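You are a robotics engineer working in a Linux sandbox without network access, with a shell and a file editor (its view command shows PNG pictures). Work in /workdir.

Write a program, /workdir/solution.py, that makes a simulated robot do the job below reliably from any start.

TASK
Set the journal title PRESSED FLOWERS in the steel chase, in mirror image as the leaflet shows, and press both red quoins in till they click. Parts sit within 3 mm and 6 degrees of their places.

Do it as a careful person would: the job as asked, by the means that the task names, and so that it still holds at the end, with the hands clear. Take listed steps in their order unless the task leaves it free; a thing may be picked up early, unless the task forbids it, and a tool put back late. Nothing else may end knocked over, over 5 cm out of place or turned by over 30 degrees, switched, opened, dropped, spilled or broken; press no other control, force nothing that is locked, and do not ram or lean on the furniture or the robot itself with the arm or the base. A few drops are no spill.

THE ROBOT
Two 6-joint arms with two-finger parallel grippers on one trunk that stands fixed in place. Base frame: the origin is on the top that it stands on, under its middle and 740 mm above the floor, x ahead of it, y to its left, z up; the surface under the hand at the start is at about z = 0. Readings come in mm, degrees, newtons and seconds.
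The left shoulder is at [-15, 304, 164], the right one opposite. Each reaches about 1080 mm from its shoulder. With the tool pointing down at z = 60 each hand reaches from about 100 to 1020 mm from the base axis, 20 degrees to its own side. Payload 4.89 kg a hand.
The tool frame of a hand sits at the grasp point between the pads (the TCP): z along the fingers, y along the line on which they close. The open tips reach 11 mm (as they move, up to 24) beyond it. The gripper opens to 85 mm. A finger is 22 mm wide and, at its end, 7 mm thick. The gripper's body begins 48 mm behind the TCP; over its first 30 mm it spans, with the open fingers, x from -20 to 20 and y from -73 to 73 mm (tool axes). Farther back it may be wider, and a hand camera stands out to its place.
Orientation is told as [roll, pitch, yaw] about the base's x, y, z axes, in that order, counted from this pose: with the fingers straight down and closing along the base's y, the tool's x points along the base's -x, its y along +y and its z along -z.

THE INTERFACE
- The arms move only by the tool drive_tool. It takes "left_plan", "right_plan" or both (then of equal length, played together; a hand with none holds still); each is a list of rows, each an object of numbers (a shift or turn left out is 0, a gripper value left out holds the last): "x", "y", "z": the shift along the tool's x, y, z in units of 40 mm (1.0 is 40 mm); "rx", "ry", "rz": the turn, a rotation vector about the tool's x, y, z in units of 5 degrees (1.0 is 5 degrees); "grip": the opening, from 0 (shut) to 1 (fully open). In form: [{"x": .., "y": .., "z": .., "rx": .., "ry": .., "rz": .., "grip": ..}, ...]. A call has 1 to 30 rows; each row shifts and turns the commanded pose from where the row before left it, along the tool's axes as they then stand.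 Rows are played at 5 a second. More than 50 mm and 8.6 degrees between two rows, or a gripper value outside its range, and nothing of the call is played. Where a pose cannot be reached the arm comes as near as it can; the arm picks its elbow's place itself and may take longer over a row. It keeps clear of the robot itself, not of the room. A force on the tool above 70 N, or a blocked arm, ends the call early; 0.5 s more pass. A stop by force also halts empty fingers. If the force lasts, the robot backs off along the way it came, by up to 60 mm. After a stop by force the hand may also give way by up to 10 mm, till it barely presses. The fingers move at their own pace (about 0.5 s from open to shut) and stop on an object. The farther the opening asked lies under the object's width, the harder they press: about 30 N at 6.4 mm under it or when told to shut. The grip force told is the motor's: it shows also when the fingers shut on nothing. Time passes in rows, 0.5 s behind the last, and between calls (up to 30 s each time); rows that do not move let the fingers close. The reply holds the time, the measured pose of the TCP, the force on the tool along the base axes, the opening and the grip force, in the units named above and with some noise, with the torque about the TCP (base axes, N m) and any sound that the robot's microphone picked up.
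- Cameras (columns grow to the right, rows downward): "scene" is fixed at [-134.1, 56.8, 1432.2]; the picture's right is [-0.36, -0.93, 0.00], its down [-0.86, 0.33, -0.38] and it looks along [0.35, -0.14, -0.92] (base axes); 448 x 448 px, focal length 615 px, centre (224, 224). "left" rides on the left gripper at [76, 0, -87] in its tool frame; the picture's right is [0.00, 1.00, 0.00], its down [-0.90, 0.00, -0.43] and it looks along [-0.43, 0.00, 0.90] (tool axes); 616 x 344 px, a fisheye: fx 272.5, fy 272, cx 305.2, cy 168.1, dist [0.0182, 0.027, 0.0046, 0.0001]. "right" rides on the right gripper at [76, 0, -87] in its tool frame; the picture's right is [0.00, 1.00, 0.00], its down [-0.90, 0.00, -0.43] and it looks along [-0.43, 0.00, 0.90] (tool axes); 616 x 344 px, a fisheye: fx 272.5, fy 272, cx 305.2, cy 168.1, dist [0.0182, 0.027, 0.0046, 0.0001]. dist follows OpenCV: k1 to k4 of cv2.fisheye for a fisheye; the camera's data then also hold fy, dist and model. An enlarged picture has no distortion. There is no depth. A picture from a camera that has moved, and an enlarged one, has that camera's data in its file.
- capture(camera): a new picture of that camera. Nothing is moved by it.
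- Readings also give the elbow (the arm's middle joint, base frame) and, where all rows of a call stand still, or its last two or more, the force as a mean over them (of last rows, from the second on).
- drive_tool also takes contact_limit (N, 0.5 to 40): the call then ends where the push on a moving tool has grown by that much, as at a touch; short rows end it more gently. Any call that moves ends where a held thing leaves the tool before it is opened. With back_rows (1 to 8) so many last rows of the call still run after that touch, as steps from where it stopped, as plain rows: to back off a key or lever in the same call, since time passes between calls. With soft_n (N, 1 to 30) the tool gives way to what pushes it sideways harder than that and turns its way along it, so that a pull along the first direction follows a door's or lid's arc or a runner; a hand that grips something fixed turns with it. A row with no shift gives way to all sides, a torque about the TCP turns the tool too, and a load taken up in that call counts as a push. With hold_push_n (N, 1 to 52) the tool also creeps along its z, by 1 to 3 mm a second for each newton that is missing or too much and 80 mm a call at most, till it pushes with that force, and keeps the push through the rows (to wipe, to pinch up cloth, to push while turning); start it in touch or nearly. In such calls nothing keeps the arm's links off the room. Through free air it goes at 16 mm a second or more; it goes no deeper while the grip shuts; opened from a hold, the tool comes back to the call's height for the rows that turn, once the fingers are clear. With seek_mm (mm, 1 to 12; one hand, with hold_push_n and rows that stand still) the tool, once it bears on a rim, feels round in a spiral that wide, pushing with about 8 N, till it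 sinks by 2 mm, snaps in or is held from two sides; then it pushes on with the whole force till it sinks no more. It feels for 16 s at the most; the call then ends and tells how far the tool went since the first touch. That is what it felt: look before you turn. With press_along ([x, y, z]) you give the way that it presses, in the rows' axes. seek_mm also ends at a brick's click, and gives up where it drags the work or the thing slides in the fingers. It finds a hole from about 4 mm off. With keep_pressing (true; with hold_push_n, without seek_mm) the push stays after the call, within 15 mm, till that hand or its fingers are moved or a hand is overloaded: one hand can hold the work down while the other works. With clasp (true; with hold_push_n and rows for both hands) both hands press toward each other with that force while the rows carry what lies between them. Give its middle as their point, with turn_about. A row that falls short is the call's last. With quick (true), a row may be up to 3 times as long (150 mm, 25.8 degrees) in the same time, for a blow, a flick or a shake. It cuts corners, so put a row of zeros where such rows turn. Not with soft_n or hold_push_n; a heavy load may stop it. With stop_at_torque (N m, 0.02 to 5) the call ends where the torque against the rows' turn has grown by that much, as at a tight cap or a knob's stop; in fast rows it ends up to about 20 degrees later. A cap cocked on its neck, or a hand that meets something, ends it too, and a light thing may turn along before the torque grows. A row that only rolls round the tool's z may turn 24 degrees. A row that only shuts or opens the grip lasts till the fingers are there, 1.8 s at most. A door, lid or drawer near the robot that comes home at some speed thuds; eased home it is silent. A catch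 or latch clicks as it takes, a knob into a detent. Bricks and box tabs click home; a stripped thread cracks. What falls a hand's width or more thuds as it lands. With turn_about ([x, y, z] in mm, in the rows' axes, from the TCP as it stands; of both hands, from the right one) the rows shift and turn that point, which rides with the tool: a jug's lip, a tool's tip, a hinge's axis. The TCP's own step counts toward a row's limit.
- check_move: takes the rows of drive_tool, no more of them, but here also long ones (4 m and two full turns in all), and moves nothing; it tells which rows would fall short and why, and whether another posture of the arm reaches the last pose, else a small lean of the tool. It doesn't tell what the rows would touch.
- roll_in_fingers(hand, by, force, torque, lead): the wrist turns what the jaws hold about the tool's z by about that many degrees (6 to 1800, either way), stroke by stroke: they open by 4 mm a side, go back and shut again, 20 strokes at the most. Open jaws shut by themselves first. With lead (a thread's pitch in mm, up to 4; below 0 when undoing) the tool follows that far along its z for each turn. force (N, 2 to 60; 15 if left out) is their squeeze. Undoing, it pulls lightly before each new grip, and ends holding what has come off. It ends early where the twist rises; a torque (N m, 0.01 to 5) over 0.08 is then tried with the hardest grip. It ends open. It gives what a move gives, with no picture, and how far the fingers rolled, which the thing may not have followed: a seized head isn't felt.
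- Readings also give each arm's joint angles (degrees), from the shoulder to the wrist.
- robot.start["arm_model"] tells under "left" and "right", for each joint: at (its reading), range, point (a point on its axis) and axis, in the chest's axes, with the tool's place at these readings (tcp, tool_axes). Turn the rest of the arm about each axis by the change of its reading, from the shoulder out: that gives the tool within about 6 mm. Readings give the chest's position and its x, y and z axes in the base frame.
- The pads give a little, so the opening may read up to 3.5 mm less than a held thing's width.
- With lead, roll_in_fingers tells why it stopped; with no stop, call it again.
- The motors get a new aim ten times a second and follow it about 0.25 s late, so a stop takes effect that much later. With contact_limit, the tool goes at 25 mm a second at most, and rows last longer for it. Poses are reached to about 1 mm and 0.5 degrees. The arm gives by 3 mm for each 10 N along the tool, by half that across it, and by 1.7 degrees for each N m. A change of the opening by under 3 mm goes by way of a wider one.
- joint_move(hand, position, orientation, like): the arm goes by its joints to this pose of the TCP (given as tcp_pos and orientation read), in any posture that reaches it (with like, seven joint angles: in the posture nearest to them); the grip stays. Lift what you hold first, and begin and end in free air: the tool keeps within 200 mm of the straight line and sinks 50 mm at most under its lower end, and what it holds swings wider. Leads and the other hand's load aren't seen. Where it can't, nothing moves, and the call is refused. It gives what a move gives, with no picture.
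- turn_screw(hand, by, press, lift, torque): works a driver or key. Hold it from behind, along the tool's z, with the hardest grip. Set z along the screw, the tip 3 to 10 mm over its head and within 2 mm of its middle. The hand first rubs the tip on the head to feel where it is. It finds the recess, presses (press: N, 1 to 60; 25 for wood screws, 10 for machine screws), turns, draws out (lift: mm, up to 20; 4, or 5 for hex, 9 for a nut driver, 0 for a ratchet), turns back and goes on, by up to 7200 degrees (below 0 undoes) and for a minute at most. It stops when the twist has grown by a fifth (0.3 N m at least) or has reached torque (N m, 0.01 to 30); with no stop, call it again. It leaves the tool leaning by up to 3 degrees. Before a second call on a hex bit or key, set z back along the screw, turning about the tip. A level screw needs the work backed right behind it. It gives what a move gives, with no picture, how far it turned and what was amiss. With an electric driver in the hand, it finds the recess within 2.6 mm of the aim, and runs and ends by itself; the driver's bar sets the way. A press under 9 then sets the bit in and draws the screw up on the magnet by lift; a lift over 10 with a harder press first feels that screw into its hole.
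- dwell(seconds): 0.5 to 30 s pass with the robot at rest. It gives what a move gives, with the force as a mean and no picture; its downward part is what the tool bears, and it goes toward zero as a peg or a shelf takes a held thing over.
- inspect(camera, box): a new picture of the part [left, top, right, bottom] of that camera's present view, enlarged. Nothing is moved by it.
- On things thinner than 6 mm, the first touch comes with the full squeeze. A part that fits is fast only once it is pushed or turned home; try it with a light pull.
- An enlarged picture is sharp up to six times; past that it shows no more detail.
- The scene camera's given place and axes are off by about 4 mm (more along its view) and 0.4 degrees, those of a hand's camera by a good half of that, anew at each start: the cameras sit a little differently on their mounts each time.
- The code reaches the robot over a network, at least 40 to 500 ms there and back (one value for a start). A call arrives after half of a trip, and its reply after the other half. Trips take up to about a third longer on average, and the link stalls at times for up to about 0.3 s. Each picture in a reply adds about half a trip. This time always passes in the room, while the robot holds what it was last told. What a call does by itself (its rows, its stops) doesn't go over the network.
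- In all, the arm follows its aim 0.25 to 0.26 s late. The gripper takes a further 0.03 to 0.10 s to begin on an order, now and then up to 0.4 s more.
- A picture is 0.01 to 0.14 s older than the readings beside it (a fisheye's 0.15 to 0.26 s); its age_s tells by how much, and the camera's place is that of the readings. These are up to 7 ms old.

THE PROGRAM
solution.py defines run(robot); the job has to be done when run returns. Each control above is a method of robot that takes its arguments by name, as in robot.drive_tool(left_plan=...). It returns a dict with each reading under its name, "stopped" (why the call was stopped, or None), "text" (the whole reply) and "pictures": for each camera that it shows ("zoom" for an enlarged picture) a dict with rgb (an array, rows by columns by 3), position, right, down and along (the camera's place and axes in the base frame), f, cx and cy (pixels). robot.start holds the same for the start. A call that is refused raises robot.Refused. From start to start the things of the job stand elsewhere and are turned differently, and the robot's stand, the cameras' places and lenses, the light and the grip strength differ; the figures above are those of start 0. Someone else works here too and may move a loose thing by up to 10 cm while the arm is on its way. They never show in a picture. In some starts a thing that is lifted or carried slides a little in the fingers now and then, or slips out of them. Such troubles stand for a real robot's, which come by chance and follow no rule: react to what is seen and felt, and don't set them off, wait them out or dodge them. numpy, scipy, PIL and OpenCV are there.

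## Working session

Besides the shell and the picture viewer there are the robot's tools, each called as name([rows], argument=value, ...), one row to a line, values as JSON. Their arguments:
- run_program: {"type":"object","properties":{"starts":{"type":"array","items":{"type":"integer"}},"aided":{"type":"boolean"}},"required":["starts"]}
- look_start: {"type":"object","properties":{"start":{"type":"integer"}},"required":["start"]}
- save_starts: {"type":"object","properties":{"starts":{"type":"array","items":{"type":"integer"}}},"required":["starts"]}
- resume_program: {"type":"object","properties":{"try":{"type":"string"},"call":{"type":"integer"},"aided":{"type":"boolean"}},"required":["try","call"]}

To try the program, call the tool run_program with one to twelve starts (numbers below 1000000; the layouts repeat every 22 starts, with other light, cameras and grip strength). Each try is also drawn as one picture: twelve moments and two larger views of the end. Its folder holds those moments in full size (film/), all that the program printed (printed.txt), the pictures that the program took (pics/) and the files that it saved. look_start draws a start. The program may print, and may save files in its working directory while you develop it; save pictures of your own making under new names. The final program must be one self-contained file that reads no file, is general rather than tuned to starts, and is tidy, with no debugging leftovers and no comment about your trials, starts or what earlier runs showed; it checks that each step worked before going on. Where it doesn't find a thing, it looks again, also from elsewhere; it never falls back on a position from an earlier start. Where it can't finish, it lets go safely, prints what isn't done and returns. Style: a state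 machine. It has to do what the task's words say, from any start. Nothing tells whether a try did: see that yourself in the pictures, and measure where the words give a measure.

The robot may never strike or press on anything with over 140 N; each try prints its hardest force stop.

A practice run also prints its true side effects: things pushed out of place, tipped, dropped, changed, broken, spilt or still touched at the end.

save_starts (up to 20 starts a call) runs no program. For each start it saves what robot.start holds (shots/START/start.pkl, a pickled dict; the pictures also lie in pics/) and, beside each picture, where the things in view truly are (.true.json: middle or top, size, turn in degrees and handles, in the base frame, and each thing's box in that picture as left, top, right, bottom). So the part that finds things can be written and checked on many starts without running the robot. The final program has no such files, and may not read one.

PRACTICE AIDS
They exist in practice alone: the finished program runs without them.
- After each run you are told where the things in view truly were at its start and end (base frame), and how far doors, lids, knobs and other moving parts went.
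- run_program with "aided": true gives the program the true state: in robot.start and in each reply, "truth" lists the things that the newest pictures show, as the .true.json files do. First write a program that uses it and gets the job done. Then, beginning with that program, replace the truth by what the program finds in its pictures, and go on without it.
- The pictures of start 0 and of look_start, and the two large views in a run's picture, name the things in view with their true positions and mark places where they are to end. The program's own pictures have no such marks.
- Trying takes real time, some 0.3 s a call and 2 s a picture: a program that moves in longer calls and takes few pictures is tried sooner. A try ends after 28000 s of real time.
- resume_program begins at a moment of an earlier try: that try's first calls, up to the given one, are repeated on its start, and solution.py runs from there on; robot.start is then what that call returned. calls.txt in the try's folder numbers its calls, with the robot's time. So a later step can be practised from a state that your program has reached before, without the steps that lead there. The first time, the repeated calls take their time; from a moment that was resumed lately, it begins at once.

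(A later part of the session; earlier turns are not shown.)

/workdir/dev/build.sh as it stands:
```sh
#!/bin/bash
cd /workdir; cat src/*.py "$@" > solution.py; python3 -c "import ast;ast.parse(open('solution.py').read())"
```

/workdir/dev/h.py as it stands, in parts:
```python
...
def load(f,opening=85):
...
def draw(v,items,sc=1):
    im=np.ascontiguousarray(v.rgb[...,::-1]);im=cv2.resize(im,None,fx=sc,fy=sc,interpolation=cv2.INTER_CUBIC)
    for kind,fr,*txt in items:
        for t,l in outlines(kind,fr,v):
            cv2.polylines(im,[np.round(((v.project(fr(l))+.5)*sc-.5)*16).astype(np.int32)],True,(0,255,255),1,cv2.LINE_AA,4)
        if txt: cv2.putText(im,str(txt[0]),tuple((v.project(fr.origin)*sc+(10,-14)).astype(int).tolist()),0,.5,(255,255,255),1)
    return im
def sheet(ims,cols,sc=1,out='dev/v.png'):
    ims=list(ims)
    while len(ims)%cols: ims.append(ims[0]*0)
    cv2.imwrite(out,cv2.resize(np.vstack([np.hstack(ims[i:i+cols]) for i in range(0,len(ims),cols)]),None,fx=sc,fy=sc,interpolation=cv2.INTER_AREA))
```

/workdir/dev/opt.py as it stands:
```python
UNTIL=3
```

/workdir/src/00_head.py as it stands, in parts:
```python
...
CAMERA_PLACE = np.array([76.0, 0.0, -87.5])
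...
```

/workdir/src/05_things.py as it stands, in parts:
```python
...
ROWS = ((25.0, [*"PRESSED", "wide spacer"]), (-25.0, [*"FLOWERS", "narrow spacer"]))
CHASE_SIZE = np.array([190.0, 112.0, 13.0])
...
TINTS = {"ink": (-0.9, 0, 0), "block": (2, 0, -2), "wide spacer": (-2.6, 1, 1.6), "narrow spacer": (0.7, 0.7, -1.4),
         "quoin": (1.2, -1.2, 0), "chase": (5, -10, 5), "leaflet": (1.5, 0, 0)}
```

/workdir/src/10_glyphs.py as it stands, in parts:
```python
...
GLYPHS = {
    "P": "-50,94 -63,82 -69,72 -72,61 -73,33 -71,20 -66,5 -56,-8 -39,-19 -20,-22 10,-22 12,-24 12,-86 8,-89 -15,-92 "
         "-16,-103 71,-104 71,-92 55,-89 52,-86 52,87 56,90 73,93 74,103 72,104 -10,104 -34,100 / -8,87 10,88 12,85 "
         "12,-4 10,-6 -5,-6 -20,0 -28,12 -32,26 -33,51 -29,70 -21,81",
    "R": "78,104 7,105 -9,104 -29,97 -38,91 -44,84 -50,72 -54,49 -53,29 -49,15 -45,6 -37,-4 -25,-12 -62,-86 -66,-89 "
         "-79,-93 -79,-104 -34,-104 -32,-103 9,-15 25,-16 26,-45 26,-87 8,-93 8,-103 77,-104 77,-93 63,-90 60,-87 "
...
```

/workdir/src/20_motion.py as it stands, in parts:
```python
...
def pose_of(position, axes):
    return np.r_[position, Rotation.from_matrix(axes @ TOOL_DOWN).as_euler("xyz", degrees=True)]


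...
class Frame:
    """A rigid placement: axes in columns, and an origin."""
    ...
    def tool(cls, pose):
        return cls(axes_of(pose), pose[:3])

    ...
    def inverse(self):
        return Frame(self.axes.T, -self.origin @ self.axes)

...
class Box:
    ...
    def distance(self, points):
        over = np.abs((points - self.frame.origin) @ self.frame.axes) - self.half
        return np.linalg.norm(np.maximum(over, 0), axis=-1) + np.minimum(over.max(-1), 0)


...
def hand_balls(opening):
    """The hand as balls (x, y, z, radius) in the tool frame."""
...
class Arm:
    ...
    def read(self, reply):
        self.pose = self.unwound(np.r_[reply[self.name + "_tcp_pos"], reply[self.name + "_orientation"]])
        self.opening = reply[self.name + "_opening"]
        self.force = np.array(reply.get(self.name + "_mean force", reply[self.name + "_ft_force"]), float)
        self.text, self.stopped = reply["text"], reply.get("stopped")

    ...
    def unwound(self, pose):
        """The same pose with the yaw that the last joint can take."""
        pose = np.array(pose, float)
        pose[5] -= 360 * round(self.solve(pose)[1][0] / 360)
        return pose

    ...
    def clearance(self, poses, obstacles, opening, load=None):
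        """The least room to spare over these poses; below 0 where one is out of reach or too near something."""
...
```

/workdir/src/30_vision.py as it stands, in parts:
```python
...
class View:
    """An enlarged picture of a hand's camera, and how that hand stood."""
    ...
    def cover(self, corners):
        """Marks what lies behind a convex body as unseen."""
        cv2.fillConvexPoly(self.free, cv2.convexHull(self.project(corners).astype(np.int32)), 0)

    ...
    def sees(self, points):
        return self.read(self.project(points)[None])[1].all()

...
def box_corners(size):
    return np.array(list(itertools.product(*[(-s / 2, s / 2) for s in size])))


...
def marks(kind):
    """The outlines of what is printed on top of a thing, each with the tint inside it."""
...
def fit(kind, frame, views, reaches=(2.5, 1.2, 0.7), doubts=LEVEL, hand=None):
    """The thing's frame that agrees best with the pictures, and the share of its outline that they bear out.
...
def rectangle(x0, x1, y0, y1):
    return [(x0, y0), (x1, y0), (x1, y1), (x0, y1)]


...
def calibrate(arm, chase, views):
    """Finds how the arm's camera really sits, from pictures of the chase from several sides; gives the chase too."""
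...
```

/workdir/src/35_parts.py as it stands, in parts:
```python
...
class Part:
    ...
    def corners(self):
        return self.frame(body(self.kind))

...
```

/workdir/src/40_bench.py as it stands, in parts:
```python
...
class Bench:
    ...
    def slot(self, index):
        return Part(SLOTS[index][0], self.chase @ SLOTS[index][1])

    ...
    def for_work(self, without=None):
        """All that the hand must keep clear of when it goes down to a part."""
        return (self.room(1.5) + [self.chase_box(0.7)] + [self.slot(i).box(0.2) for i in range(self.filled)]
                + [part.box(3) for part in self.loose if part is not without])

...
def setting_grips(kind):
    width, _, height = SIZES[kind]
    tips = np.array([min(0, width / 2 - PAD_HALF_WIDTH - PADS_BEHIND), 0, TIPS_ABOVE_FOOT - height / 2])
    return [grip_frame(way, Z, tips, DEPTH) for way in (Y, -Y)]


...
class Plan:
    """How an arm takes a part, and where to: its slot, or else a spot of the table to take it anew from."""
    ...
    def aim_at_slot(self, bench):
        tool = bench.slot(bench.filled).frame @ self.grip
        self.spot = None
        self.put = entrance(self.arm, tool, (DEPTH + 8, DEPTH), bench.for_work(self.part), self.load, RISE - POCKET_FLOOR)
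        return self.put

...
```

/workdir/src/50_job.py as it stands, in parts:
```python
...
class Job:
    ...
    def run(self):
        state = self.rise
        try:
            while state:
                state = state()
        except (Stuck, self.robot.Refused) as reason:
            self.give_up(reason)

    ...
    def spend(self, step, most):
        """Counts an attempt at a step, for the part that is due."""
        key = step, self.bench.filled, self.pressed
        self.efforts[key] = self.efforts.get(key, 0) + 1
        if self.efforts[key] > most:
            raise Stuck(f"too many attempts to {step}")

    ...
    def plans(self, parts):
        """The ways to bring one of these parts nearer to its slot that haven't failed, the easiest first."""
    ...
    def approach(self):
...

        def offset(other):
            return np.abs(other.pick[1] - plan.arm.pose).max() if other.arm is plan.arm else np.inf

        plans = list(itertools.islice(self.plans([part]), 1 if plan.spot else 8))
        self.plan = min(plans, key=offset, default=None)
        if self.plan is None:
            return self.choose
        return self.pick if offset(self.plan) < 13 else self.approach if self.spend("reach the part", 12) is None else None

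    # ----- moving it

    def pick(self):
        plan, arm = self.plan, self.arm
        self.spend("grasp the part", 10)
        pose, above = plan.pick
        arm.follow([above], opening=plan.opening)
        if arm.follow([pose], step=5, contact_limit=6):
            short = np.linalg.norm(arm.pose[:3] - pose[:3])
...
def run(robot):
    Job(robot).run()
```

```bash
cd /workdir && cat src/30_vision.py src/35_parts.py
```

```text
# --------------------------------------------------------------------------- pictures


class View:
    """An enlarged picture of a hand's camera, and how that hand stood."""

    def __init__(self, picture, arm):
        self.arm, self.tool = arm, Frame.tool(arm.pose)
        given = Frame(np.c_[picture["right"], picture["down"], picture["along"]], picture["position"])
        self.lens = self.tool.inverse() @ given
        self.focal, self.centre = picture["f"], np.array([picture["cx"], picture["cy"]])
        self.logs = np.log(cv2.GaussianBlur(picture["rgb"].astype(np.float32), (0, 0), 0.7) + 4)
        self.free = np.ones(self.logs.shape[:2], np.uint8)
        balls = hand_balls(arm.opening)
        for side in (-1, 1):
            finger = balls[(side * balls[:, 1] > 0) & (balls[:, 2] > -40)]
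            ends = [finger[:, :3] + finger[:, 3:] * way for way in np.vstack([np.eye(3), -np.eye(3)])]
            self.cover(self.tool(np.vstack(ends)))

    @property
    def camera(self):
        return self.tool @ self.arm.mount @ self.lens

    def cover(self, corners):
        """Marks what lies behind a convex body as unseen."""
        cv2.fillConvexPoly(self.free, cv2.convexHull(self.project(corners).astype(np.int32)), 0)

    def project(self, points):
        local = self.camera.inverse()(points)
        return self.centre + self.focal * local[..., :2] / np.maximum(local[..., 2:], 1)

    def scale(self, point):
        """Pixels to the mm at this point."""
        return self.focal / max(self.camera.inverse()(point)[2], 1)

    def at_height(self, points, z):
        """Where the rays to these points cross a level plane."""
        rays = points - self.camera.origin
        return self.camera.origin + rays * (z - self.camera.origin[2]) / rays[..., 2:]

    def read(self, pixels):
        """The logs of the colours at a grid of pixels, and whether each is seen."""
        pixels = pixels.astype(np.float32)
        return (cv2.remap(self.logs, pixels, None, cv2.INTER_LINEAR, borderMode=cv2.BORDER_REPLICATE),
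                cv2.remap(self.free, pixels, None, cv2.INTER_NEAREST) > 0)

    def sees(self, points):
        return self.read(self.project(points)[None])[1].all()

    def flattened(self, plane, half, step=1.0):
        """The picture on a grid round the plane's origin; columns go with its x, rows with its y."""
        x, y = np.meshgrid(*(step * np.arange(-round(h / step), round(h / step) + 1) for h in half))
        return self.read(self.project(plane(np.dstack([x, y, 0 * x]))))


def box_corners(size):
    return np.array(list(itertools.product(*[(-s / 2, s / 2) for s in size])))


def body(kind):
    """The corners of a thing in its own frame."""
    if kind == "chase":
        return box_corners(CHASE_SIZE) + (0, 0, CHASE_SIZE[2] / 2)
    if kind == "leaflet":
        return (box_corners((LEAFLET_LENGTH, LEAFLET_WIDTH, 1)) + (LEAFLET_LENGTH / 2, 0, 0)) @ turn("y", LEAFLET_SLOPE)
    corners = box_corners(SIZES[kind])
    if kind == "quoin":
        foot = corners[corners[:, 2] < 0]
        return np.vstack([corners[corners[:, 2] > 0], foot + (0, 0, QUOIN_TAPER),
                          foot - np.sign(foot) * QUOIN_FOOT])
    return corners


@functools.lru_cache(maxsize=None)
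def marks(kind):
    """The outlines of what is printed on top of a thing, each with the tint inside it."""
    if kind == "chase":
        return [(np.array(TINTS["quoin"]), np.array([(-81, y, 13), (-90, y + 6, 13), (-90, y - 6, 13)], float))
                for y, _ in ROWS]
    loops = [np.array([p.split(",") for p in text.split()], float) / 10 for text in GLYPHS[kind].split("/")]
    return [(np.array(TINTS["ink"]) * (-1 if i else 1), np.c_[loop, np.full(len(loop), SIZES[kind][2] / 2)])
            for i, loop in enumerate(loops)]


def outlines(kind, frame, view):
    """The closed lines by which a thing is measured: a letter's ink, else its silhouette."""
    if kind in GLYPHS:
        return marks(kind)
    corners = body(kind)
    hull = cv2.convexHull(view.project(frame(corners)).astype(np.float32), returnPoints=False)[:, 0]
    return [(np.array(TINTS[kind]), corners[hull])] + (marks(kind) if kind == "chase" else [])


class Trace:
    """The edges of a thing as one picture shows them, sought within reach (mm) of where it is thought to be."""

    def __init__(self, kind, frame, view, reach, held=False):
        self.view, self.scale = view, view.scale(frame.origin)
        self.spacing = 0.7 if kind in SIZES else 2.5
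        points, across, tints = [], [], []
        for tint, loop in outlines(kind, frame, view):
            corners = view.project(frame(loop))
            sides = np.roll(corners, -1, 0) - corners
            lengths = np.linalg.norm(np.roll(loop, -1, 0) - loop, axis=1)
            at = np.arange(self.spacing / 2, lengths.sum(), self.spacing)
            side = np.searchsorted(np.cumsum(lengths), at)
            share = 1 - (np.cumsum(lengths)[side] - at) / lengths[side]
            inward = np.sign(cv2.contourArea(corners.astype(np.float32), oriented=True)) * np.array([-1, 1])
            points.append(loop[side] + share[:, None] * (np.roll(loop, -1, 0) - loop)[side])
            across.append(unit(sides[side] + 1e-9)[:, ::-1] * inward)
            tints.append(np.tile(tint, (len(at), 1)))
        points, across, tints = np.vstack(points), np.vstack(across), np.vstack(tints)

        blur = max(0.15 * self.scale, 0.8 if kind in GLYPHS else 1.2)
        span = max(reach * self.scale, 1.5)
        offsets = blur / 2 * np.arange(-math.ceil(2 * span / blur) - 5, math.ceil(2 * span / blur) + 6)
        pixels = view.project(frame(points))
        colours, seen = 0, np.ones(len(points), bool)
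        for aside in (-0.35, 0, 0.35):
            start = pixels + aside * self.spacing * self.scale * across[:, ::-1] * (1, -1)
            logs, free = view.read(start[:, None] + offsets[:, None] * across[:, None])
            colours, seen = colours + np.exp(logs), seen & (held | free.all(1))
        # The plain colours tell best where a blurred edge lies; their logs tell it from a shadow.
        plain, logs = (6 * (ndimage.gaussian_filter1d(values, 2, axis=1, order=1) * tints[:, None]).sum(2)
                       for values in (colours / colours.mean(1, keepdims=True), np.log(colours)))
        rises = np.minimum(plain, 1.6 * logs)
        peak = (rises * (np.abs(offsets) <= span) * np.exp(-0.5 * (offsets / span) ** 2)).argmax(1)
        rows, peak = np.arange(len(peak)), np.clip(peak, 1, len(offsets) - 2)
        before, rise, after = rises[rows, peak - 1], rises[rows, peak], rises[rows, peak + 1]
        offset = offsets[peak] + blur / 2 * np.clip((after - before) / (4 * rise - 2 * (after + before) + 1e-9), -1, 1)
        found = seen & (rise > 0.18)
        self.sought = seen.sum()
        self.points, self.across = points[found], across[found]
        self.pixels = (pixels + offset[:, None] * across)[found]

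    def misses(self, frame):
        return ((self.view.project(frame(self.points)) - self.pixels) * self.across).sum(1) / self.scale

    def support(self, frame):
        """The share of the sought outline that the picture bears out."""
        return np.exp(-(self.misses(frame) / math.hypot(0.25, 0.7 / self.scale)) ** 2).sum() / max(self.sought, 1)


LEVEL = (20, 20, 0, 0, 0, 1)      # how far a thing may be off, as shifts (mm) and turns (radians), if it lies flat


def adjust(misses, doubts, reach):
    """The step that makes the misses least, with the doubts as its expected size; it keeps to 0 where they are 0."""
    spread = np.diag(np.asarray(doubts, float))[np.flatnonzero(doubts)]
    steps = np.zeros(len(spread))
    for _ in range(3):
        now = misses(steps @ spread)
        slopes = np.array([misses((steps + d) @ spread) - now for d in 1e-4 * np.eye(len(steps))]).T / 1e-4
        weighted = slopes.T / (1 + (3 * now / reach) ** 2)
        steps -= np.linalg.solve(weighted @ slopes + np.eye(len(steps)), weighted @ now + steps)
    return steps @ spread


def fit(kind, frame, views, reaches=(2.5, 1.2, 0.7), doubts=LEVEL, hand=None):
    """The thing's frame that agrees best with the pictures, and the share of its outline that they bear out.

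    For a thing that is held, hand is the tool's frame, and the doubts are along its axes.
    """
    axes = np.kron(np.eye(2), hand.axes if hand else np.eye(3))
    for reach in reaches:
        traces = [Trace(kind, frame, view, reach, held=bool(hand)) for view in views]
        step = adjust(lambda step: np.concatenate([t.misses(frame.nudged(axes @ step)) for t in traces]), doubts, reach)
        frame = frame.nudged(axes @ step)
    return frame, sum(t.support(frame) * t.sought for t in traces) / max(sum(t.sought for t in traces), 40)


def stamp(areas, yaw, half, step=1.0):
    """A filter that gives the weighted sum of the means over these areas (weight, loops), turned by yaw."""
    size, total = 2 * round(half / step) + 1, 0
    for weight, loops in areas:
        fine = np.zeros((4 * size, 4 * size), np.uint8)
        turned = [np.asarray(loop, float)[:, :2] @ turn("z", yaw)[:2, :2].T for loop in loops]
        cv2.fillPoly(fine, [np.round(16 * (4 * loop / step + 2 * size - 0.5)).astype(np.int32) for loop in turned],
                     255, shift=4)
        coarse = cv2.resize(fine, (size, size), interpolation=cv2.INTER_AREA).astype(np.float32)
        total = total + weight * coarse / coarse.sum()
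    return total.astype(np.float32)


def rectangle(x0, x1, y0, y1):
    return [(x0, y0), (x1, y0), (x1, y1), (x0, y1)]


# --------------------------------------------------------------------------- the chase and the leaflet


def table_colour(views):
    """The logs of the green table's colour, as this camera gives them."""
    logs = np.vstack([view.logs[::4, ::4][view.free[::4, ::4] > 0] for view in views])
    grey = logs @ TINTS["chase"]
    return np.median(logs[(grey < np.percentile(grey, 45)) & (grey > np.percentile(grey, 10))], axis=0)


def mosaic(views, centre, half, step):
    """The mean of the pictures on a level plane, less the table's colour."""
    total, count = 0, 0
    for view in views:
        logs, seen = view.flattened(Frame.flat(*centre, 0), half, step)
        total, count = total + (logs - view.arm.table) * seen[..., None], count + seen
    return total / np.maximum(count, 1)[..., None]


def best_place(layers, centre, yaws, half, step):
    """The level frame where the stamps of the layers (picture, areas) respond most."""
    best = (-np.inf, None)
    for yaw in yaws:
        response = sum(cv2.filter2D(picture.astype(np.float32), -1, stamp(areas, yaw, half, step),
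                                    borderType=cv2.BORDER_CONSTANT) for picture, areas in layers)
        _, top, _, at = cv2.minMaxLoc(response)
        if top > best[0]:
            best = (top, Frame.flat(*(centre[:2] + step * (np.array(at) - np.array(response.shape[::-1]) // 2)), 0, yaw))
    return best[1]


def find_chase(views):
    centre, (long, wide) = np.array([280.0, 0.0, CHASE_SIZE[2]]), CHASE_SIZE[:2] / 2
    picture = mosaic(views, centre, (260, 360), 3)
    plate = rectangle(-long, long, -wide, wide)
    rim = [rectangle(-long - 12, long + 12, -wide - 12, wide + 12), plate]
    redness = np.clip(picture @ TINTS["quoin"], 0, 0.6)
    layers = [(np.clip(picture @ TINTS["chase"], 0, 1), [(1, [plate]), (-1, rim)]),
              (redness, [(1, [rectangle(-90, -64, y - 6, y + 6) for y, _ in ROWS]), (-1, [plate])])]
    return fit("chase", best_place(layers, centre, range(0, 360, 4), 126, 3), views, (8, 4, 3))


def find_leaflet(views):
    centre, wide = np.array([470.0, 0.0, 0.0]), LEAFLET_WIDTH / 2
    picture = mosaic(views, centre, (120, 520), 3)
    paper = np.clip(np.minimum(picture @ TINTS["leaflet"] * 2, picture @ TINTS["chase"] * 2), 0, 1)
    areas = [(1, [rectangle(3, 24, -wide, wide)]), (-0.8, [rectangle(-20, -3, -wide, wide)]),
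             (-0.2, [rectangle(3, 24, wide + 15, wide + 45), rectangle(3, 24, -wide - 45, -wide - 15)])]
    frame = best_place([(paper, areas)], centre, np.arange(-20, 20.1, 1), 260, 3)
    return fit("leaflet", frame, views, (10, 5, 3))


def calibrate(arm, chase, views):
    """Finds how the arm's camera really sits, from pictures of the chase from several sides; gives the chase too."""
    doubts = np.r_[LEVEL, (1.0,) * 3, (0.002,) * 3]
    for reach in (5, 2.5, 1.2, 0.8):
        traces = [Trace("chase", chase, view, reach) for view in views]

        def misses(step):
            arm.mount = Frame(np.eye(3), CAMERA_PLACE).nudged(step[6:]) @ Frame(np.eye(3), -CAMERA_PLACE)
            return np.concatenate([trace.misses(chase.nudged(step[:6])) for trace in traces])

        step = adjust(misses, doubts, reach)
        misses(step)
        chase = chase.nudged(step[:6])
    return fit("chase", chase, views[-3:], (1.2,))

# --------------------------------------------------------------------------- the parts


class Part:
    """A letter, spacer or quoin as last seen; a "block" is a letter whose face hasn't been read."""

    def __init__(self, kind, frame, support=1.0, scale=0.0):
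        self.kind, self.frame, self.support = kind, frame, support
        self.close = scale > 3.2        # seen from near enough to be grasped
        self.sides_seen = None          # from how many sides it was examined, if it was

    @property
    def corners(self):
        return self.frame(body(self.kind))

    @property
    def upright(self):
        return self.frame.axes[2, 2] > 0.95

    @property
    def trust(self):
        return self.support + 0.5 * (self.kind != "block") + 0.3 * self.close + 0.5 * bool(self.sides_seen)

    def box(self, margin):
        return Box(self.frame, SIZES[self.kind], margin)

    def distance(self, point):
        return np.linalg.norm(self.frame.origin[:2] - point[:2])


def resting(kind, frame, view, floor):
    """The frame, moved along the camera's ray till the part stands on the floor at this height."""
    return Frame(frame.axes, view.at_height(frame.origin, floor - (body(kind) @ frame.axes[2]).min()))


def fit_resting(kind, frame, view, floors):
    """Fits a part that stands on one of these floors."""
    fits = [fit(kind, resting(kind, frame, view, floors[0]), [view])]
    for floor in floors[1:]:
        fits.append(fit(kind, resting(kind, fits[0][0], view, floor), [view], (1.5, 0.7)))
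    return Part(kind, *max(fits, key=lambda found: found[1]), view.scale(frame.origin))


@functools.lru_cache(maxsize=None)
def letter_stamps():
    """For each letter and each 10 degrees, a filter that gives how much lighter the wood is than the ink."""
    stamps = []
    for letter in GLYPHS:
        ink, half = [loop for _, loop in marks(letter)], SIZES[letter][0] / 2 - 0.5
        areas = [(1, [rectangle(-half, half, -11.5, 11.5)] + ink), (-1, ink)]
        stamps.append([stamp(areas, yaw, 17).ravel() for yaw in range(0, 360, 10)])
    return np.array(stamps)


def likely_letters(view, face):
    """The letters, with their frames, that may be printed near the origin of this plane."""
    logs, _ = view.flattened(face, (25, 25))
    windows = np.lib.stride_tricks.sliding_window_view(logs[..., 0], (35, 35)).reshape(17 * 17, -1)
    contrast = letter_stamps() @ np.ascontiguousarray(windows.T)
    found = []
    for letter, table in zip(GLYPHS, contrast):
        best = table.max(1).argmax()
        for near in (best, best + 18):
            yaws = np.arange(near - 1, near + 2) % 36
            yaw, row, column = np.unravel_index(table[yaws].argmax(), (3, 17, 17))
            place = Frame.flat(column - 8, row - 8, -SIZES[letter][2] / 2, 10 * yaws[yaw])
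            found.append((table[yaws].max(), letter, face @ place))
    found.sort(key=lambda entry: -entry[0])
    return [(letter, frame) for value, letter, frame in found[:5] if value > max(0.3, 0.8 * found[0][0])]


def likeness(part, view):
    """The correlation between the picture and the letter's face with a little of its dark surround."""
    size, ink = SIZES[part.kind], [loop for _, loop in marks(part.kind)]
    logs, _ = view.flattened(part.frame @ Frame.flat(0, 0, size[2] / 2, 0), (13, 13), 0.5)
    face = stamp([(1, [rectangle(-size[0] / 2, size[0] / 2, -DEPTH / 2, DEPTH / 2)] + ink)], 0, 13, 0.5)
    return np.corrcoef(np.exp(logs[..., 0]).ravel(), cv2.GaussianBlur(face, (0, 0), 1).ravel())[0, 1]


def read_letter(view, point, floors):
    likely = likely_letters(view, Frame.flat(*point, 0))
    parts = [fit_resting(letter, frame, view, floors) for letter, frame in likely]
    for part in parts:
        part.support = (part.support + likeness(part, view)) / 2
    return max((part for part in parts if part.support > 0.6), key=lambda part: part.support, default=None)


def read_side(block, view):
    """The letter on an upright face of a block that has fallen over, if the picture shows one."""
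    parts = []
    for axis in np.vstack([np.eye(3), -np.eye(3)]):
        out, middle = block.frame.axes @ axis, block.frame(axis * SIZES["block"] / 2)
        if abs(out[2]) < 0.5 and out @ unit(view.camera.origin - middle) > 0.25:
            for letter, frame in likely_letters(view, Frame(np.c_[np.cross(Z, out), Z, out], middle)):
                square = np.round(block.frame.axes.T @ frame.axes)
                if np.abs(square).sum() == 3:
                    floor = block.corners[:, 2].min()
                    parts.append(fit_resting(letter, Frame(block.frame.axes @ square, frame.origin), view, [floor]))
    return max((part for part in parts if part.support > 0.7), key=lambda part: part.support + likeness(part, view),
               default=None)


def find_in_hand(kind, frame, view):
    """A held part, which may have slid or swung in the fingers since it had this frame."""
    doubts, found = (3, 1, 3, 0, 0.2, 0.02), []
    for along, down in ((0, 0), (0, 4), (0, -4), (4, 0), (-4, 0), (0, 8)):
        start = Frame(frame.axes, frame.origin + view.tool.axes @ (along, 0, down))
        found.append(Part(kind, *fit(kind, start, [view], (3, 2, 1.2, 0.7), doubts, view.tool)))
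        if found[-1].support > 0.8:
            break
    return max(found, key=lambda part: part.support)


def match_blob(kind, view, points, floors):
    """The part, standing or lying, whose silhouette covers these points of a level plane."""
    ways = turn("z", np.arange(0, 360, 15)[:, None])[:, :2, 0]
    reaches, middle, parts = (points[:, :2] @ ways.T).max(0), Frame.flat(*points.mean(0), 0), []
    rests = [np.eye(3), turn("y", 90), turn("x", 90)]
    if kind == "quoin" and view.scale(middle.origin) > 3:
        rests += [turn("y", -90), turn("x", -90), turn("x", 180)]
    for rest in rests:
        guesses = []
        for yaw in range(0, 180, 10):
            frame = resting(kind, Frame(turn("z", yaw) @ rest, middle.origin), view, floors[0])
            over = reaches - (view.at_height(frame(body(kind)), middle.origin[2])[:, :2] @ ways.T).max(0)
            shift = 2 * over @ ways / len(ways)
            guesses.append((np.std(over - ways @ shift), Frame(frame.axes, frame.origin + np.r_[shift, 0])))
        parts.append(fit_resting(kind, min(guesses, key=lambda guess: guess[0])[1], view, floors))
    return max(parts, key=lambda part: part.support + 0.08 * part.upright)


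def colour_masks(logs):
    """Where a picture, less the table's colour, has the colour of each kind of part."""
    red, yellow = logs[..., 0] - logs[..., 1], logs[..., 1] - logs[..., 2]
    return {"quoin": (red > 0.5) & (yellow < 0.25),
            "narrow spacer": (yellow > 0.4) & (yellow > 1.35 * red),
            "wide spacer": (logs @ TINTS["wide spacer"] > 0.5) & (yellow < -0.15),
            "block": (red > 0.12) & (red < 0.6) & (yellow > 0.1) & (yellow < 0.6)}


def disc(diameter):
    return cv2.getStructuringElement(cv2.MORPH_ELLIPSE, (diameter, diameter))


def find_parts(view, floors_at):
    """The parts that a picture shows whole; floors_at tells at what heights a part may stand at a point."""
    camera = view.camera
    plane = Frame.flat(*view.at_height(camera((0, 0, 100)), 25), 0)
    half = round(min(480 / view.scale(plane.origin), 300))
    logs, seen = view.flattened(plane, (half, half))
    logs = logs - view.arm.table
    masks, parts = colour_masks(cv2.GaussianBlur(logs, (0, 0), 0.7)), []

    def points_of(mask):
        return plane(np.c_[columns - half, rows - half, 0 * rows])

    def take(part):
        if part and view.sees(part.corners) and all(other.distance(part.frame.origin) > 9 for other in parts):
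            parts.append(part)
            outline = view.at_height(part.corners, plane.origin[2])[:, :2] - plane.origin[:2] + half
            taken = cv2.fillConvexPoly(np.zeros(seen.shape, np.uint8), cv2.convexHull(outline.astype(np.int32)), 1)
            seen[cv2.dilate(taken, disc(5)) > 0] = False

    ink = cv2.morphologyEx(logs[..., 0].astype(np.float32), cv2.MORPH_BLACKHAT, disc(7))
    warm = cv2.dilate(((logs[..., 0] - logs[..., 2] > 0.1) & (logs[..., 0] > -0.3)).astype(np.uint8), disc(5))
    inky = cv2.GaussianBlur(np.clip(ink - 0.15, 0, 0.6) * warm * seen, (0, 0), 5)
    for point in points_of((inky == ndimage.maximum_filter(inky, 11)) & (inky > 0.06)):
        if floors_at(point) and all(part.distance(point) > 9 for part in parts):
            take(read_letter(view, point, floors_at(point)))
    for kind, mask in masks.items():
        mask = cv2.morphologyEx((mask & seen).astype(np.uint8), cv2.MORPH_CLOSE, disc(3))
        count, labels = cv2.connectedComponents(cv2.morphologyEx(mask, cv2.MORPH_OPEN, disc(11 if kind == "block" else 7)))
        for label in range(1, count):
            points = points_of(labels == label)
            if 150 < len(points) < 1500 and floors_at(points.mean(0)):
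                part = match_blob(kind, view, points, floors_at(points.mean(0)))
                take(part if part.support > (0.25 if kind == "block" else 0.4) else None)
    return parts
```

```bash
cd /workdir && cat runs/013_start7/printed.txt; ls runs/013_start7 runs/013_start7/film | head -50; cat dev/v.py
```

```text
[0] #0 8s rise 
[0] #2 57s survey 
[0] #45 96s calibrate [299.89   9.47   0.  ] -89.95 wide quoi quoi narr S R E D F E S S W T L R B E P O cpu15
[0] #67 96s choose P [211.17  52.16  11.5 ] s0.96 left [ 0.  0. 79.] op36.0
[0] #67 113s approach 
[0] #70 117s search 
[0] #73 117s choose P [143.01  57.58  11.5 ] s0.96 left [ 0.  0. 78.] op36.0
[0] #73 123s approach P [142.93  58.49  11.5 ] s0.91 left [ 0.  0. 79.] op36.0
[0] #76 131s pick 
      held s0.98 d[ 0.31  0.49 -0.97] rot[-0.   -0.27 -0.71]
[0] #80 133s carry 
[0] #83 133s aim chase s0.80 d[-3.81 -0.07  0.  ] 0.07
      #90 stopped in row 5 (left hand): the force on the tool changed by as much as w pos [324.7, -47.6, 40.1] F [-0.1, -0.1, 1.2] op 24.0 []
[0] #84 145s lower off [-2.04 -0.34  0.69] F[ 0.1 -0.1  1.2]
[0] #90 149s close_up off [1.56 0.26 1.49] F[-0.4 -0.3  0.4]
[0] #92 152s release 
[0] #94 152s verify P s0.94 d[0.89 0.15 0.  ] 0.22
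[1] #95 152s choose R [364.67 376.24  11.5 ] s0.96 left [0. 0. 8.] op36.0
[1] #95 158s approach R [364.97 376.74  11.5 ] s0.90 left [0. 0. 8.] op36.0
[1] #99 169s pick 
      held s0.98 d[ 0.05  1.13 -0.67] rot[-0.   -0.43  0.12]
[1] #104 174s carry 
[1] #108 174s aim chase s0.77 d[ 1.63 -0.01  0.  ] -0.01
      #115 stopped in row 7 (left hand): the force on the tool changed by as much as w pos [325.1, -31.8, 39.6] F [0.5, 0.0, 0.5] op 24.1 []
[1] #109 186s lower off [-2.74 -0.36  0.4 ] F[0.  0.5 0.5]
      #117 stopped in row 4 (left hand): the force on the tool changed by as much as w pos [325.6, -33.6, 40.7] F [-0.9, -0.7, 0.0] op 24.1 []
[1] #115 188s close_up off [-0.94  0.13  1.5 ] F[ 0.7 -0.9  0. ]
[1] #117 191s release 
[1] #119 191s verify R s0.97 d[-0.71  0.19  0.  ] 0.10
[2] #120 191s choose E [277.18 260.25  17.5 ] s0.96 left [ 0.  0. 37.] op36.0
[2] #120 195s approach E [277.18 261.02  17.5 ] s0.89 left [ 0.  0. 36.] op36.0 via [ 230.  -180.    11.5] cpu4
[2] #123 209s pick 
      held s0.98 d[ 0.85  0.24 -0.72] rot[-0.   -0.53 -0.11]
[2] #129 214s carry 
      #135 stopped in row 11 (left hand): the force on the tool changed by as much as  pos [229.9, -179.9, 41.3] F [-0.6, 0.1, 2.2] op 24.0 []
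[2] #133 223s put_down 
[2] #139 223s choose E [399.59  68.24  11.5 ] s0.94 left [  0.   0. -46.] op36.0
[2] #139 227s approach E [399.62  67.98  11.5 ] s0.86 left [  0.   0. -46.] op36.0
[2] #142 241s pick 
      held s0.97 d[ 0.87 -0.77 -0.93] rot[-0.   -0.19 -0.05]
[2] #149 246s carry 
[2] #152 246s aim chase s0.85 d[ 1.55 -0.06  0.  ] 0.00
      #159 stopped in row 5 (left hand): the force on the tool changed by as much as w pos [324.6, -16.0, 40.2] F [-0.2, -0.5, 0.6] op 24.2 []
[2] #153 258s lower off [-1.72 -0.49  0.84] F[ 0.5 -0.2  0.6]
[2] #159 261s close_up off [ 0.48 -0.89  2.24] F[-0.6  1.1  0.5]
[2] #161 264s release 
[2] #163 264s verify E s0.92 d[-0.38 -0.14  0.  ] -0.07
END filled 3 pressed 0 real 412s
runs/013_start7:
calls.txt
film
film.png
looks.pkl
pics
printed.txt
snaps.pkl
solution.py

runs/013_start7/film:
00_0s.png
01_19s.png
02_34s.png
03_52s.png
04_73s.png
05_92s.png
06_120s.png
07_143s.png
08_172s.png
09_206s.png
10_231s.png
11_265s.png
import sys,cv2,numpy as np
# usage: v.py out cols scale files...
out=sys.argv[1];cols=int(sys.argv[2]);sc=float(sys.argv[3]);fs=sys.argv[4:]
ims=[cv2.imread(f) for f in fs]
H=max(i.shape[0] for i in ims);W=max(i.shape[1] for i in ims)
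T=[]
for i,f in zip(ims,fs):
    t=np.zeros((H,W,3),np.uint8);t[:i.shape[0],:i.shape[1]]=i
    t=cv2.resize(t,None,fx=sc,fy=sc,interpolation=cv2.INTER_AREA if sc<1 else cv2.INTER_CUBIC)
    cv2.putText(t,f.split('/')[-1][:-4],(3,14),0,.45,(0,255,255),1);T.append(t)
while len(T)%cols:T.append(np.zeros_like(T[0]))
cv2.imwrite(out,np.vstack([np.hstack(T[i:i+cols]) for i in range(0,len(T),cols)]))
```

View /workdir/start0/pics/000_scene.png

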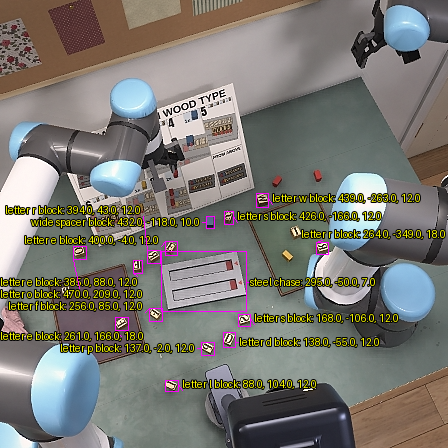

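```bash
cd /workdir && cat >> dev/h.py <<'EOF'
def snaps(run):
    mod=sys.modules.setdefault('sol',type(sys)('sol'))
    for c in (Job,Arm,Bench,Part,Plan,Frame): setattr(mod,c.__name__,c)
    S=pickle.load(open(run+'/snaps.pkl','rb'))
    return {k:(v[0],pickle.loads(v[1])) for k,v in S.items()}
def looks(run):
    S=snaps(run);out=[]
    for n,state,d in pickle.load(open(run+'/looks.pkl','rb')):
        k=max(k for k in S if k<n);job=S[k][1];last=S[max(S)][1]
        arm=[a for a in last.arms if a.name==d['arm']][0]
        v=View.__new__(View);v.arm=arm;v.tool=Frame(*d['tool']);v.lens=Frame(*d['lens']);v.focal=d['focal'];v.centre=d['centre']
        v.rgb=cv2.imdecode(d['logs'],1);v.logs=np.log(v.rgb.astype(np.float32)+4);v.free=np.ones(v.logs.shape[:2],np.uint8)
        balls=hand_balls(d['opening'])
        for side in (-1,1):
            finger=balls[(side*balls[:,1]>0)&(balls[:,2]>-40)]
            v.cover(v.tool(np.vstack([finger[:,:3]+finger[:,3:]*w for w in np.vstack([np.eye(3),-np.eye(3)])])))
        v.n=n;v.state=state;v.job=job;v.opening=d['opening'];out.append(v)
    return out
EOF
cat > dev/t7.py <<'EOF'
exec(open('/workdir/dev/h.py').read())
V=looks('runs/013_start7')
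ims=[]
for v in V:
    if v.state in('aim','carry','verify'):
        b=v.job.bench
        ims.append(draw(v,[('chase',b.chase,f'{v.n} {v.state}')]))
print(len(ims))
sheet(ims[:6],3,0.8)
EOF
python3 dev/t7.py
```

```text
10
```

View /workdir/dev/v.png

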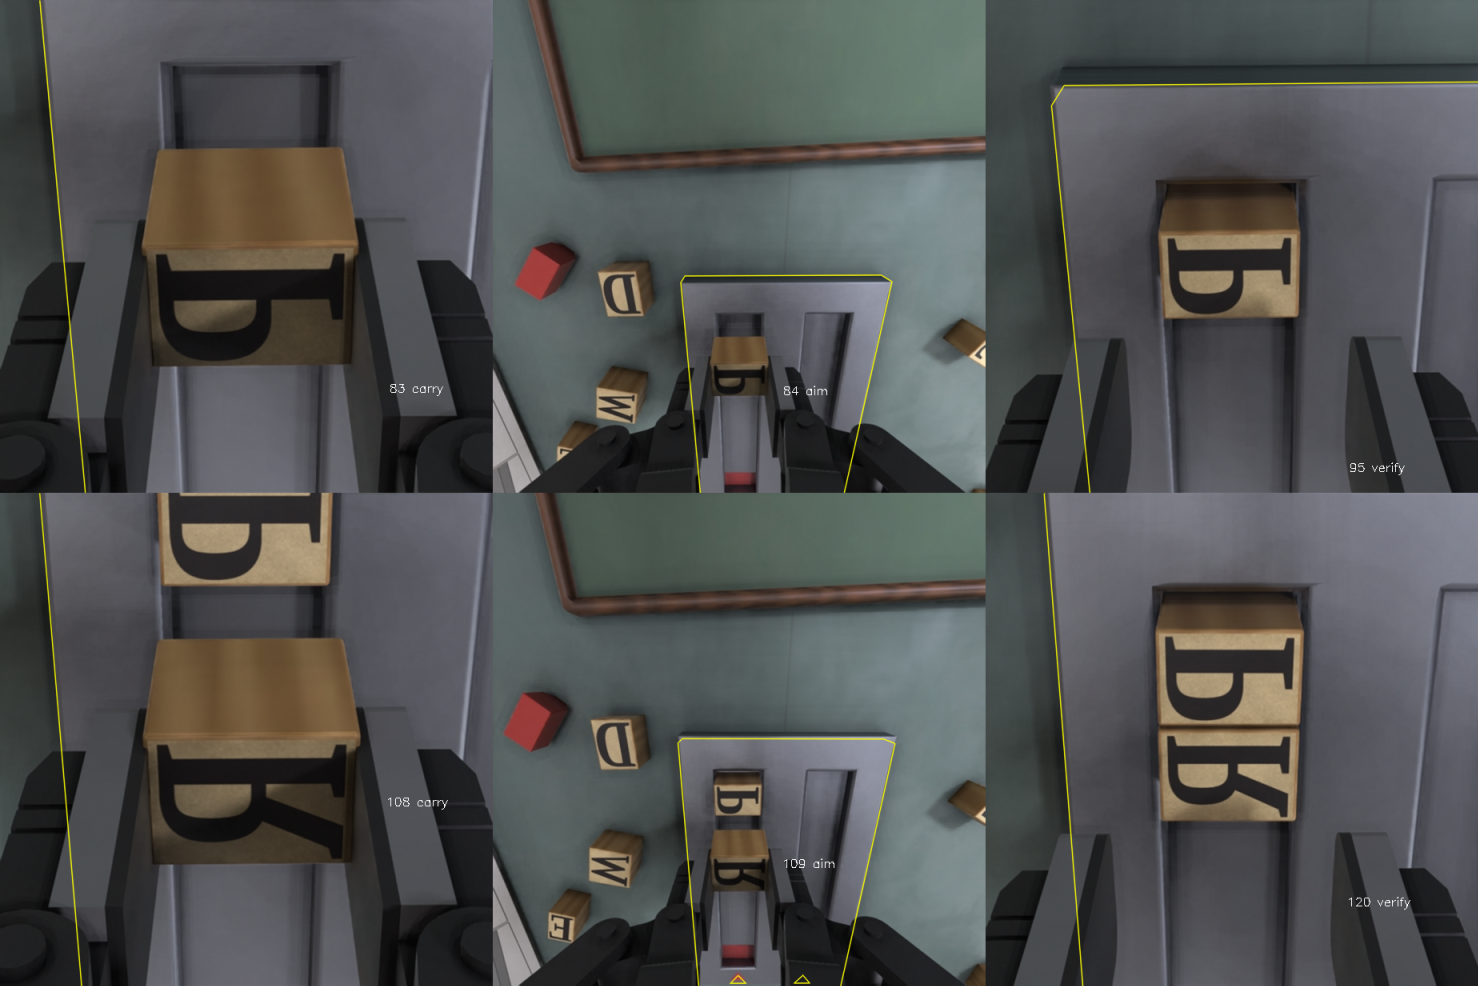

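```bash
cd /workdir && cat dev/t3.py; python3 - <<'EOF'
import re
s=open('/workdir/src/30_vision.py').read()
s=s.replace('''    if kind == "chase":
        return [(np.array(TINTS["quoin"]), np.array([(-81, y, 13), (-90, y + 6, 13), (-90, y - 6, 13)], float))
                for y, _ in ROWS]
''','''    if kind == "chase":
        long, wide, top = CHASE_SIZE / (2, 2, 1)
        loops = [("chase", rectangle(-long, long, -wide, wide))]
        loops += [("quoin", [(-81, y), (-90, y + 6), (-90, y - 6)]) for y, _ in ROWS]
        return [(np.array(TINTS[tint]), np.c_[loop, np.full(len(loop), top)]) for tint, loop in loops]
''')
s=s.replace('''    """The outlines of what is printed on top of a thing, each with the tint inside it."""''','''    """The outlines on top of a letter or the chase, each with the tint inside it."""''')
s=s.replace('''    """The closed lines by which a thing is measured: a letter's ink, else its silhouette."""
    if kind in GLYPHS:
        return marks(kind)''','''    """The closed lines by which a thing is measured: its marks, else its silhouette."""
    if kind in GLYPHS or kind == "chase":
        return marks(kind)''')
s=s.replace('''    return [(np.array(TINTS[kind]), corners[hull])] + (marks(kind) if kind == "chase" else [])''','''    return [(np.array(TINTS[kind]), corners[hull])]''')
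s=s.replace('''    if kind == "chase":
        return box_corners(CHASE_SIZE) + (0, 0, CHASE_SIZE[2] / 2)
    if kind == "leaflet":''','''    if kind == "leaflet":''')
s=s.replace('''"""The corners of a thing in its own frame."""''','''"""The corners of a part or the leaflet in its own frame."""''')
open('/workdir/src/30_vision.py','w').write(s)
EOF
grep -n 'body("chase")' src/*.py
cat > dev/t7.py <<'EOF'
exec(open('/workdir/dev/h.py').read())
V=looks('runs/013_start7')
for a in {v.arm for v in V}:
    S=[v for v in V if v.arm is a and v.state in('survey','calibrate')]
    m0=a.mount
    c0=[v for v in V if v.state=='approach'][0].job.bench.chase
    c,s=calibrate(a,c0,S);print(a.name,c.origin,c.yaw,s,'mount',(m0.inverse()@a.mount)(CAMERA_PLACE)-CAMERA_PLACE,[round(fit('chase',c,[v],(1.2,))[1],2) for v in S])
    if a.name=='left': cl=c
for v in V:
    if v.state in('aim',):
        v.cover(v.tool(v.job.plan.load))
        f,s=fit('chase',cl,[v],(4,2,1));d=cl.inverse()@f;print(v.n,d.origin,d.yaw,s)
    if v.state in('verify',):
        b=v.job.bench;b.chase=cl;sl=b.slot(b.filled);f,s=fit(sl.kind,sl.frame,[v]);d=sl.frame.inverse()@f;print('   ',v.n,sl.kind,d.origin,d.yaw,s)
EOF
python3 dev/t7.py
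```

```text
exec(open('dev/h.py').read())
def name(t):
    n=t['name'].split();return n[1].upper() if n[0]=='letter' else 'quoin' if n[1]=='quoin' else n[0]+' spacer'
def one(f):
    arms,V,truth=load(f)
    S=[v for v in V if v.tag=='survey'];c,s=find_chase(S);l,s2=find_leaflet(S)
    for n,a in arms.items():
        c2,m=calibrate(a,c,[v for v in V if v.tag in('chase','survey') and v.arm is a])
    l,_=fit('leaflet',l,S,(4,2))
    def floors(p):
        q=c2.inverse()(p)
        if abs(q[0])<95 and abs(q[1])<56: return ()
        return (0,6) if abs(p[1])<640 and -110<p[0]<680 else ()
    T=[t for t in truth if t['name'].split()[-1] in('block','quoin')]
    got={};extra=[];t0=time.time();ims=[]
    for i,v in enumerate(S):
        v.cover(l(body('leaflet')))
        P=find_parts(v,floors);ims.append(draw(v,[(p.kind,p.frame,f'{p.kind[:4]} {p.support:.2f}') for p in P]))
        for p in P:
            t=min(T,key=lambda t:p.distance(np.array(t['centre'])))
            d=p.distance(np.array(t['centre']))
            if d>8: extra.append(f"{p.kind[:4]}{'' if p.upright else '*'}@{p.frame.origin[0]:.0f},{p.frame.origin[1]:.0f}:{p.support:.2f}");continue
            dy=wrap(p.frame.yaw-t['yaw']);dy=wrap(2*dy)/2 if len(p.kind)>1 or p.kind=='O' else dy
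            ok=p.kind==name(t) and abs(dy)<6 and p.upright
            got.setdefault(id(t),[]).append((f"{p.support:.2f}"+('z' if abs(p.frame.origin[2]-t['centre'][2])>3 else '')) if ok else f"!{p.kind[:4]}{'' if p.upright else '*'}({dy:.0f}):{p.support:.2f}")
    pickle.dump((DBG,T),open(f'dev/dbg_{f[9:]}.pkl','wb'));DBG.clear()
    sheet(ims,5,1,f'dev/det_{f[9:]}.png')
    return f+f' {time.time()-t0:.0f}s\n  '+'; '.join(f"{name(t)[:4]} "+' '.join(got.get(id(t),['MISSING'])) for t in T)+'\n  extra '+' '.join(sorted(extra))
from multiprocessing import Pool
if __name__=='__main__':
    cv2.setNumThreads(1)
    for r in Pool(2).map(one,sys.argv[1:] or RUNS): print(r)
right [299.63   9.43   0.  ] -89.99581869545165 0.8714253994191937 mount [-0.34 -0.81 -0.13] [np.float64(0.91), np.float64(0.0), np.float64(0.0), np.float64(0.92), np.float64(0.86), np.float64(0.92), np.float64(0.91), np.float64(0.9)]
left [299.89   9.46   0.  ] -89.98237518161939 0.9244340732787323 mount [-0.11  0.23 -0.06] [np.float64(0.85), np.float64(0.0), np.float64(0.0), np.float64(0.92), np.float64(0.84), np.float64(0.94), np.float64(0.94), np.float64(0.92)]
84 [ 0.02 -0.02  0.  ] 0.04255581081393279 0.8478654741938301
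    95 P [-3.02  0.15  0.  ] 0.2888877279967112 0.9398124168763686
109 [-0.2  -0.04  0.  ] 0.049934391324442086 0.8180444523403787
    120 R [-2.64  0.28  0.  ] -2.1989513330339467 0.46300539203590674
153 [-0.01 -0.11  0.  ] 0.05429879229997474 0.8845432299081396
    164 E [-1.09 -0.26  0.  ] 0.0005578447568079487 0.9217551245217089
```

```bash
cd /workdir && cat > dev/t8.py <<'EOF'
exec(open('/workdir/dev/h.py').read())
S=snaps('runs/013_start7');V=looks('runs/013_start7')
for n in (120,123):
    st,job=S[n];b=job.bench;print(n,st,job.failed)
    part=job.plan.part;print([(p.kind,p.frame.origin,round(p.frame.yaw)) for p in b.loose if p.distance(part.frame.origin)<70])
    for arm in job.arms:
        for i,g in enumerate(setting_grips('E')):
            tool=part.frame@g;pose=arm.unwound(pose_of(tool.origin,tool.axes))
            pl=Plan(b,arm,part,part.frame,g,'x')
            print(arm.name,i,pose,[round(arm.clearance(pose,b.for_work(part),o),2) for o in(36,33,30,24)],bool(pl.pick),bool(pl.pick and pl.aim_at_slot(b)))
            t=b.slot(b.filled).frame@g;pose=arm.unwound(pose_of(t.origin,t.axes));print('     put',pose,[round(arm.clearance(pose,b.for_work(part),o),2) for o in(32,24)])
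v=[v for v in V if v.n==123][0]
sheet([draw(v,[(p.kind,p.frame,p.kind) for p in S[123][1].bench.loose if v.sees(p.corners)])],1)
EOF
python3 dev/t8.py
```

```text
120 approach set()
[('E', array([277.18, 260.25,  17.5 ]), -143)]
left 0 [ 280.59  262.78   42.01    0.      0.   -143.48] [np.float64(17.44), np.float64(17.14), np.float64(16.89), np.float64(16.5)] True True
     put [324.87 -16.81  40.01   0.     0.   -89.89] [np.float64(2.85), np.float64(1.36)]
left 1 [280.59 262.78  42.01   0.     0.    36.52] [np.float64(17.44), np.float64(17.14), np.float64(16.89), np.float64(16.5)] True True
     put [324.87 -16.81  40.01   0.     0.    90.11] [np.float64(2.85), np.float64(1.36)]
right 0 [280.59 262.78  42.01   0.     0.   216.52] [np.float64(-12.08), np.float64(-12.08), np.float64(-12.08), np.float64(-12.08)] False False
     put [324.87 -16.81  40.01   0.     0.   -89.89] [np.float64(2.85), np.float64(1.36)]
right 1 [280.59 262.78  42.01   0.     0.    36.52] [np.float64(-12.08), np.float64(-12.08), np.float64(-12.08), np.float64(-12.08)] False False
     put [324.87 -16.81  40.01   0.     0.    90.11] [np.float64(2.85), np.float64(1.36)]
123 pick set()
[('E', array([277.18, 261.02,  17.5 ]), -144)]
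left 0 [ 280.6   263.55   42.01    0.      0.   -143.59] [np.float64(17.44), np.float64(17.14), np.float64(16.89), np.float64(16.5)] True True
     put [324.87 -16.81  40.01   0.     0.   -89.89] [np.float64(2.85), np.float64(1.36)]
left 1 [280.6  263.55  42.01   0.     0.    36.41] [np.float64(17.44), np.float64(17.14), np.float64(16.89), np.float64(16.5)] True True
     put [324.87 -16.81  40.01   0.     0.    90.11] [np.float64(2.85), np.float64(1.36)]
right 0 [280.6  263.55  42.01   0.     0.   216.41] [np.float64(-12.58), np.float64(-12.58), np.float64(-12.58), np.float64(-12.58)] False False
     put [324.87 -16.81  40.01   0.     0.   -89.89] [np.float64(2.85), np.float64(1.36)]
right 1 [280.6  263.55  42.01   0.     0.    36.41] [np.float64(-12.58), np.float64(-12.58), np.float64(-12.58), np.float64(-12.58)] False False
     put [324.87 -16.81  40.01   0.     0.    90.11] [np.float64(2.85), np.float64(1.36)]
```

```bash
cd /workdir && python3 - <<'EOF'
s=open('src/50_job.py').read()
a=s.index('''
        def offset(other):''');b=s.index('''    # ----- moving it''')
s=s[:a]+'''        self.plan = next(self.plans([part]), None)
        if self.plan is None:
            return self.choose
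        if self.plan.arm is plan.arm and np.abs(self.plan.pick[1] - plan.arm.pose).max() < 13:
            return self.pick
        self.spend("reach the part", 12)
        return self.approach

'''+s[b:]
open('src/50_job.py','w').write(s)
EOF
cat > dev/resume.py <<'EOF'
# usage: resume.py run call [UNTIL]  -> writes dev/opt.py and builds
import sys,pickle,zlib,base64,subprocess
S=pickle.load(open(f'/workdir/runs/{sys.argv[1]}/snaps.pkl','rb'));e=S[int(sys.argv[2])]
print('state',e[0])
open('/workdir/dev/opt.py','w').write(f"RESUME='{base64.b64encode(zlib.compress(pickle.dumps(e))).decode()}'\n"+(f'UNTIL={sys.argv[3]}\n' if len(sys.argv)>3 else ''))
subprocess.run('cd /workdir; cat dev/trace.py dev/opt.py > dev/x.py; dev/build.sh dev/x.py',shell=True)
EOF
cat > dev/dev.sh <<'EOF'
#!/bin/bash
cd /workdir; echo "$1" > dev/opt.py; cat dev/trace.py dev/opt.py > dev/x.py; dev/build.sh dev/x.py
EOF
chmod +x dev/dev.sh; dev/dev.sh "UNTIL=18"
```

```text
(no output)
```

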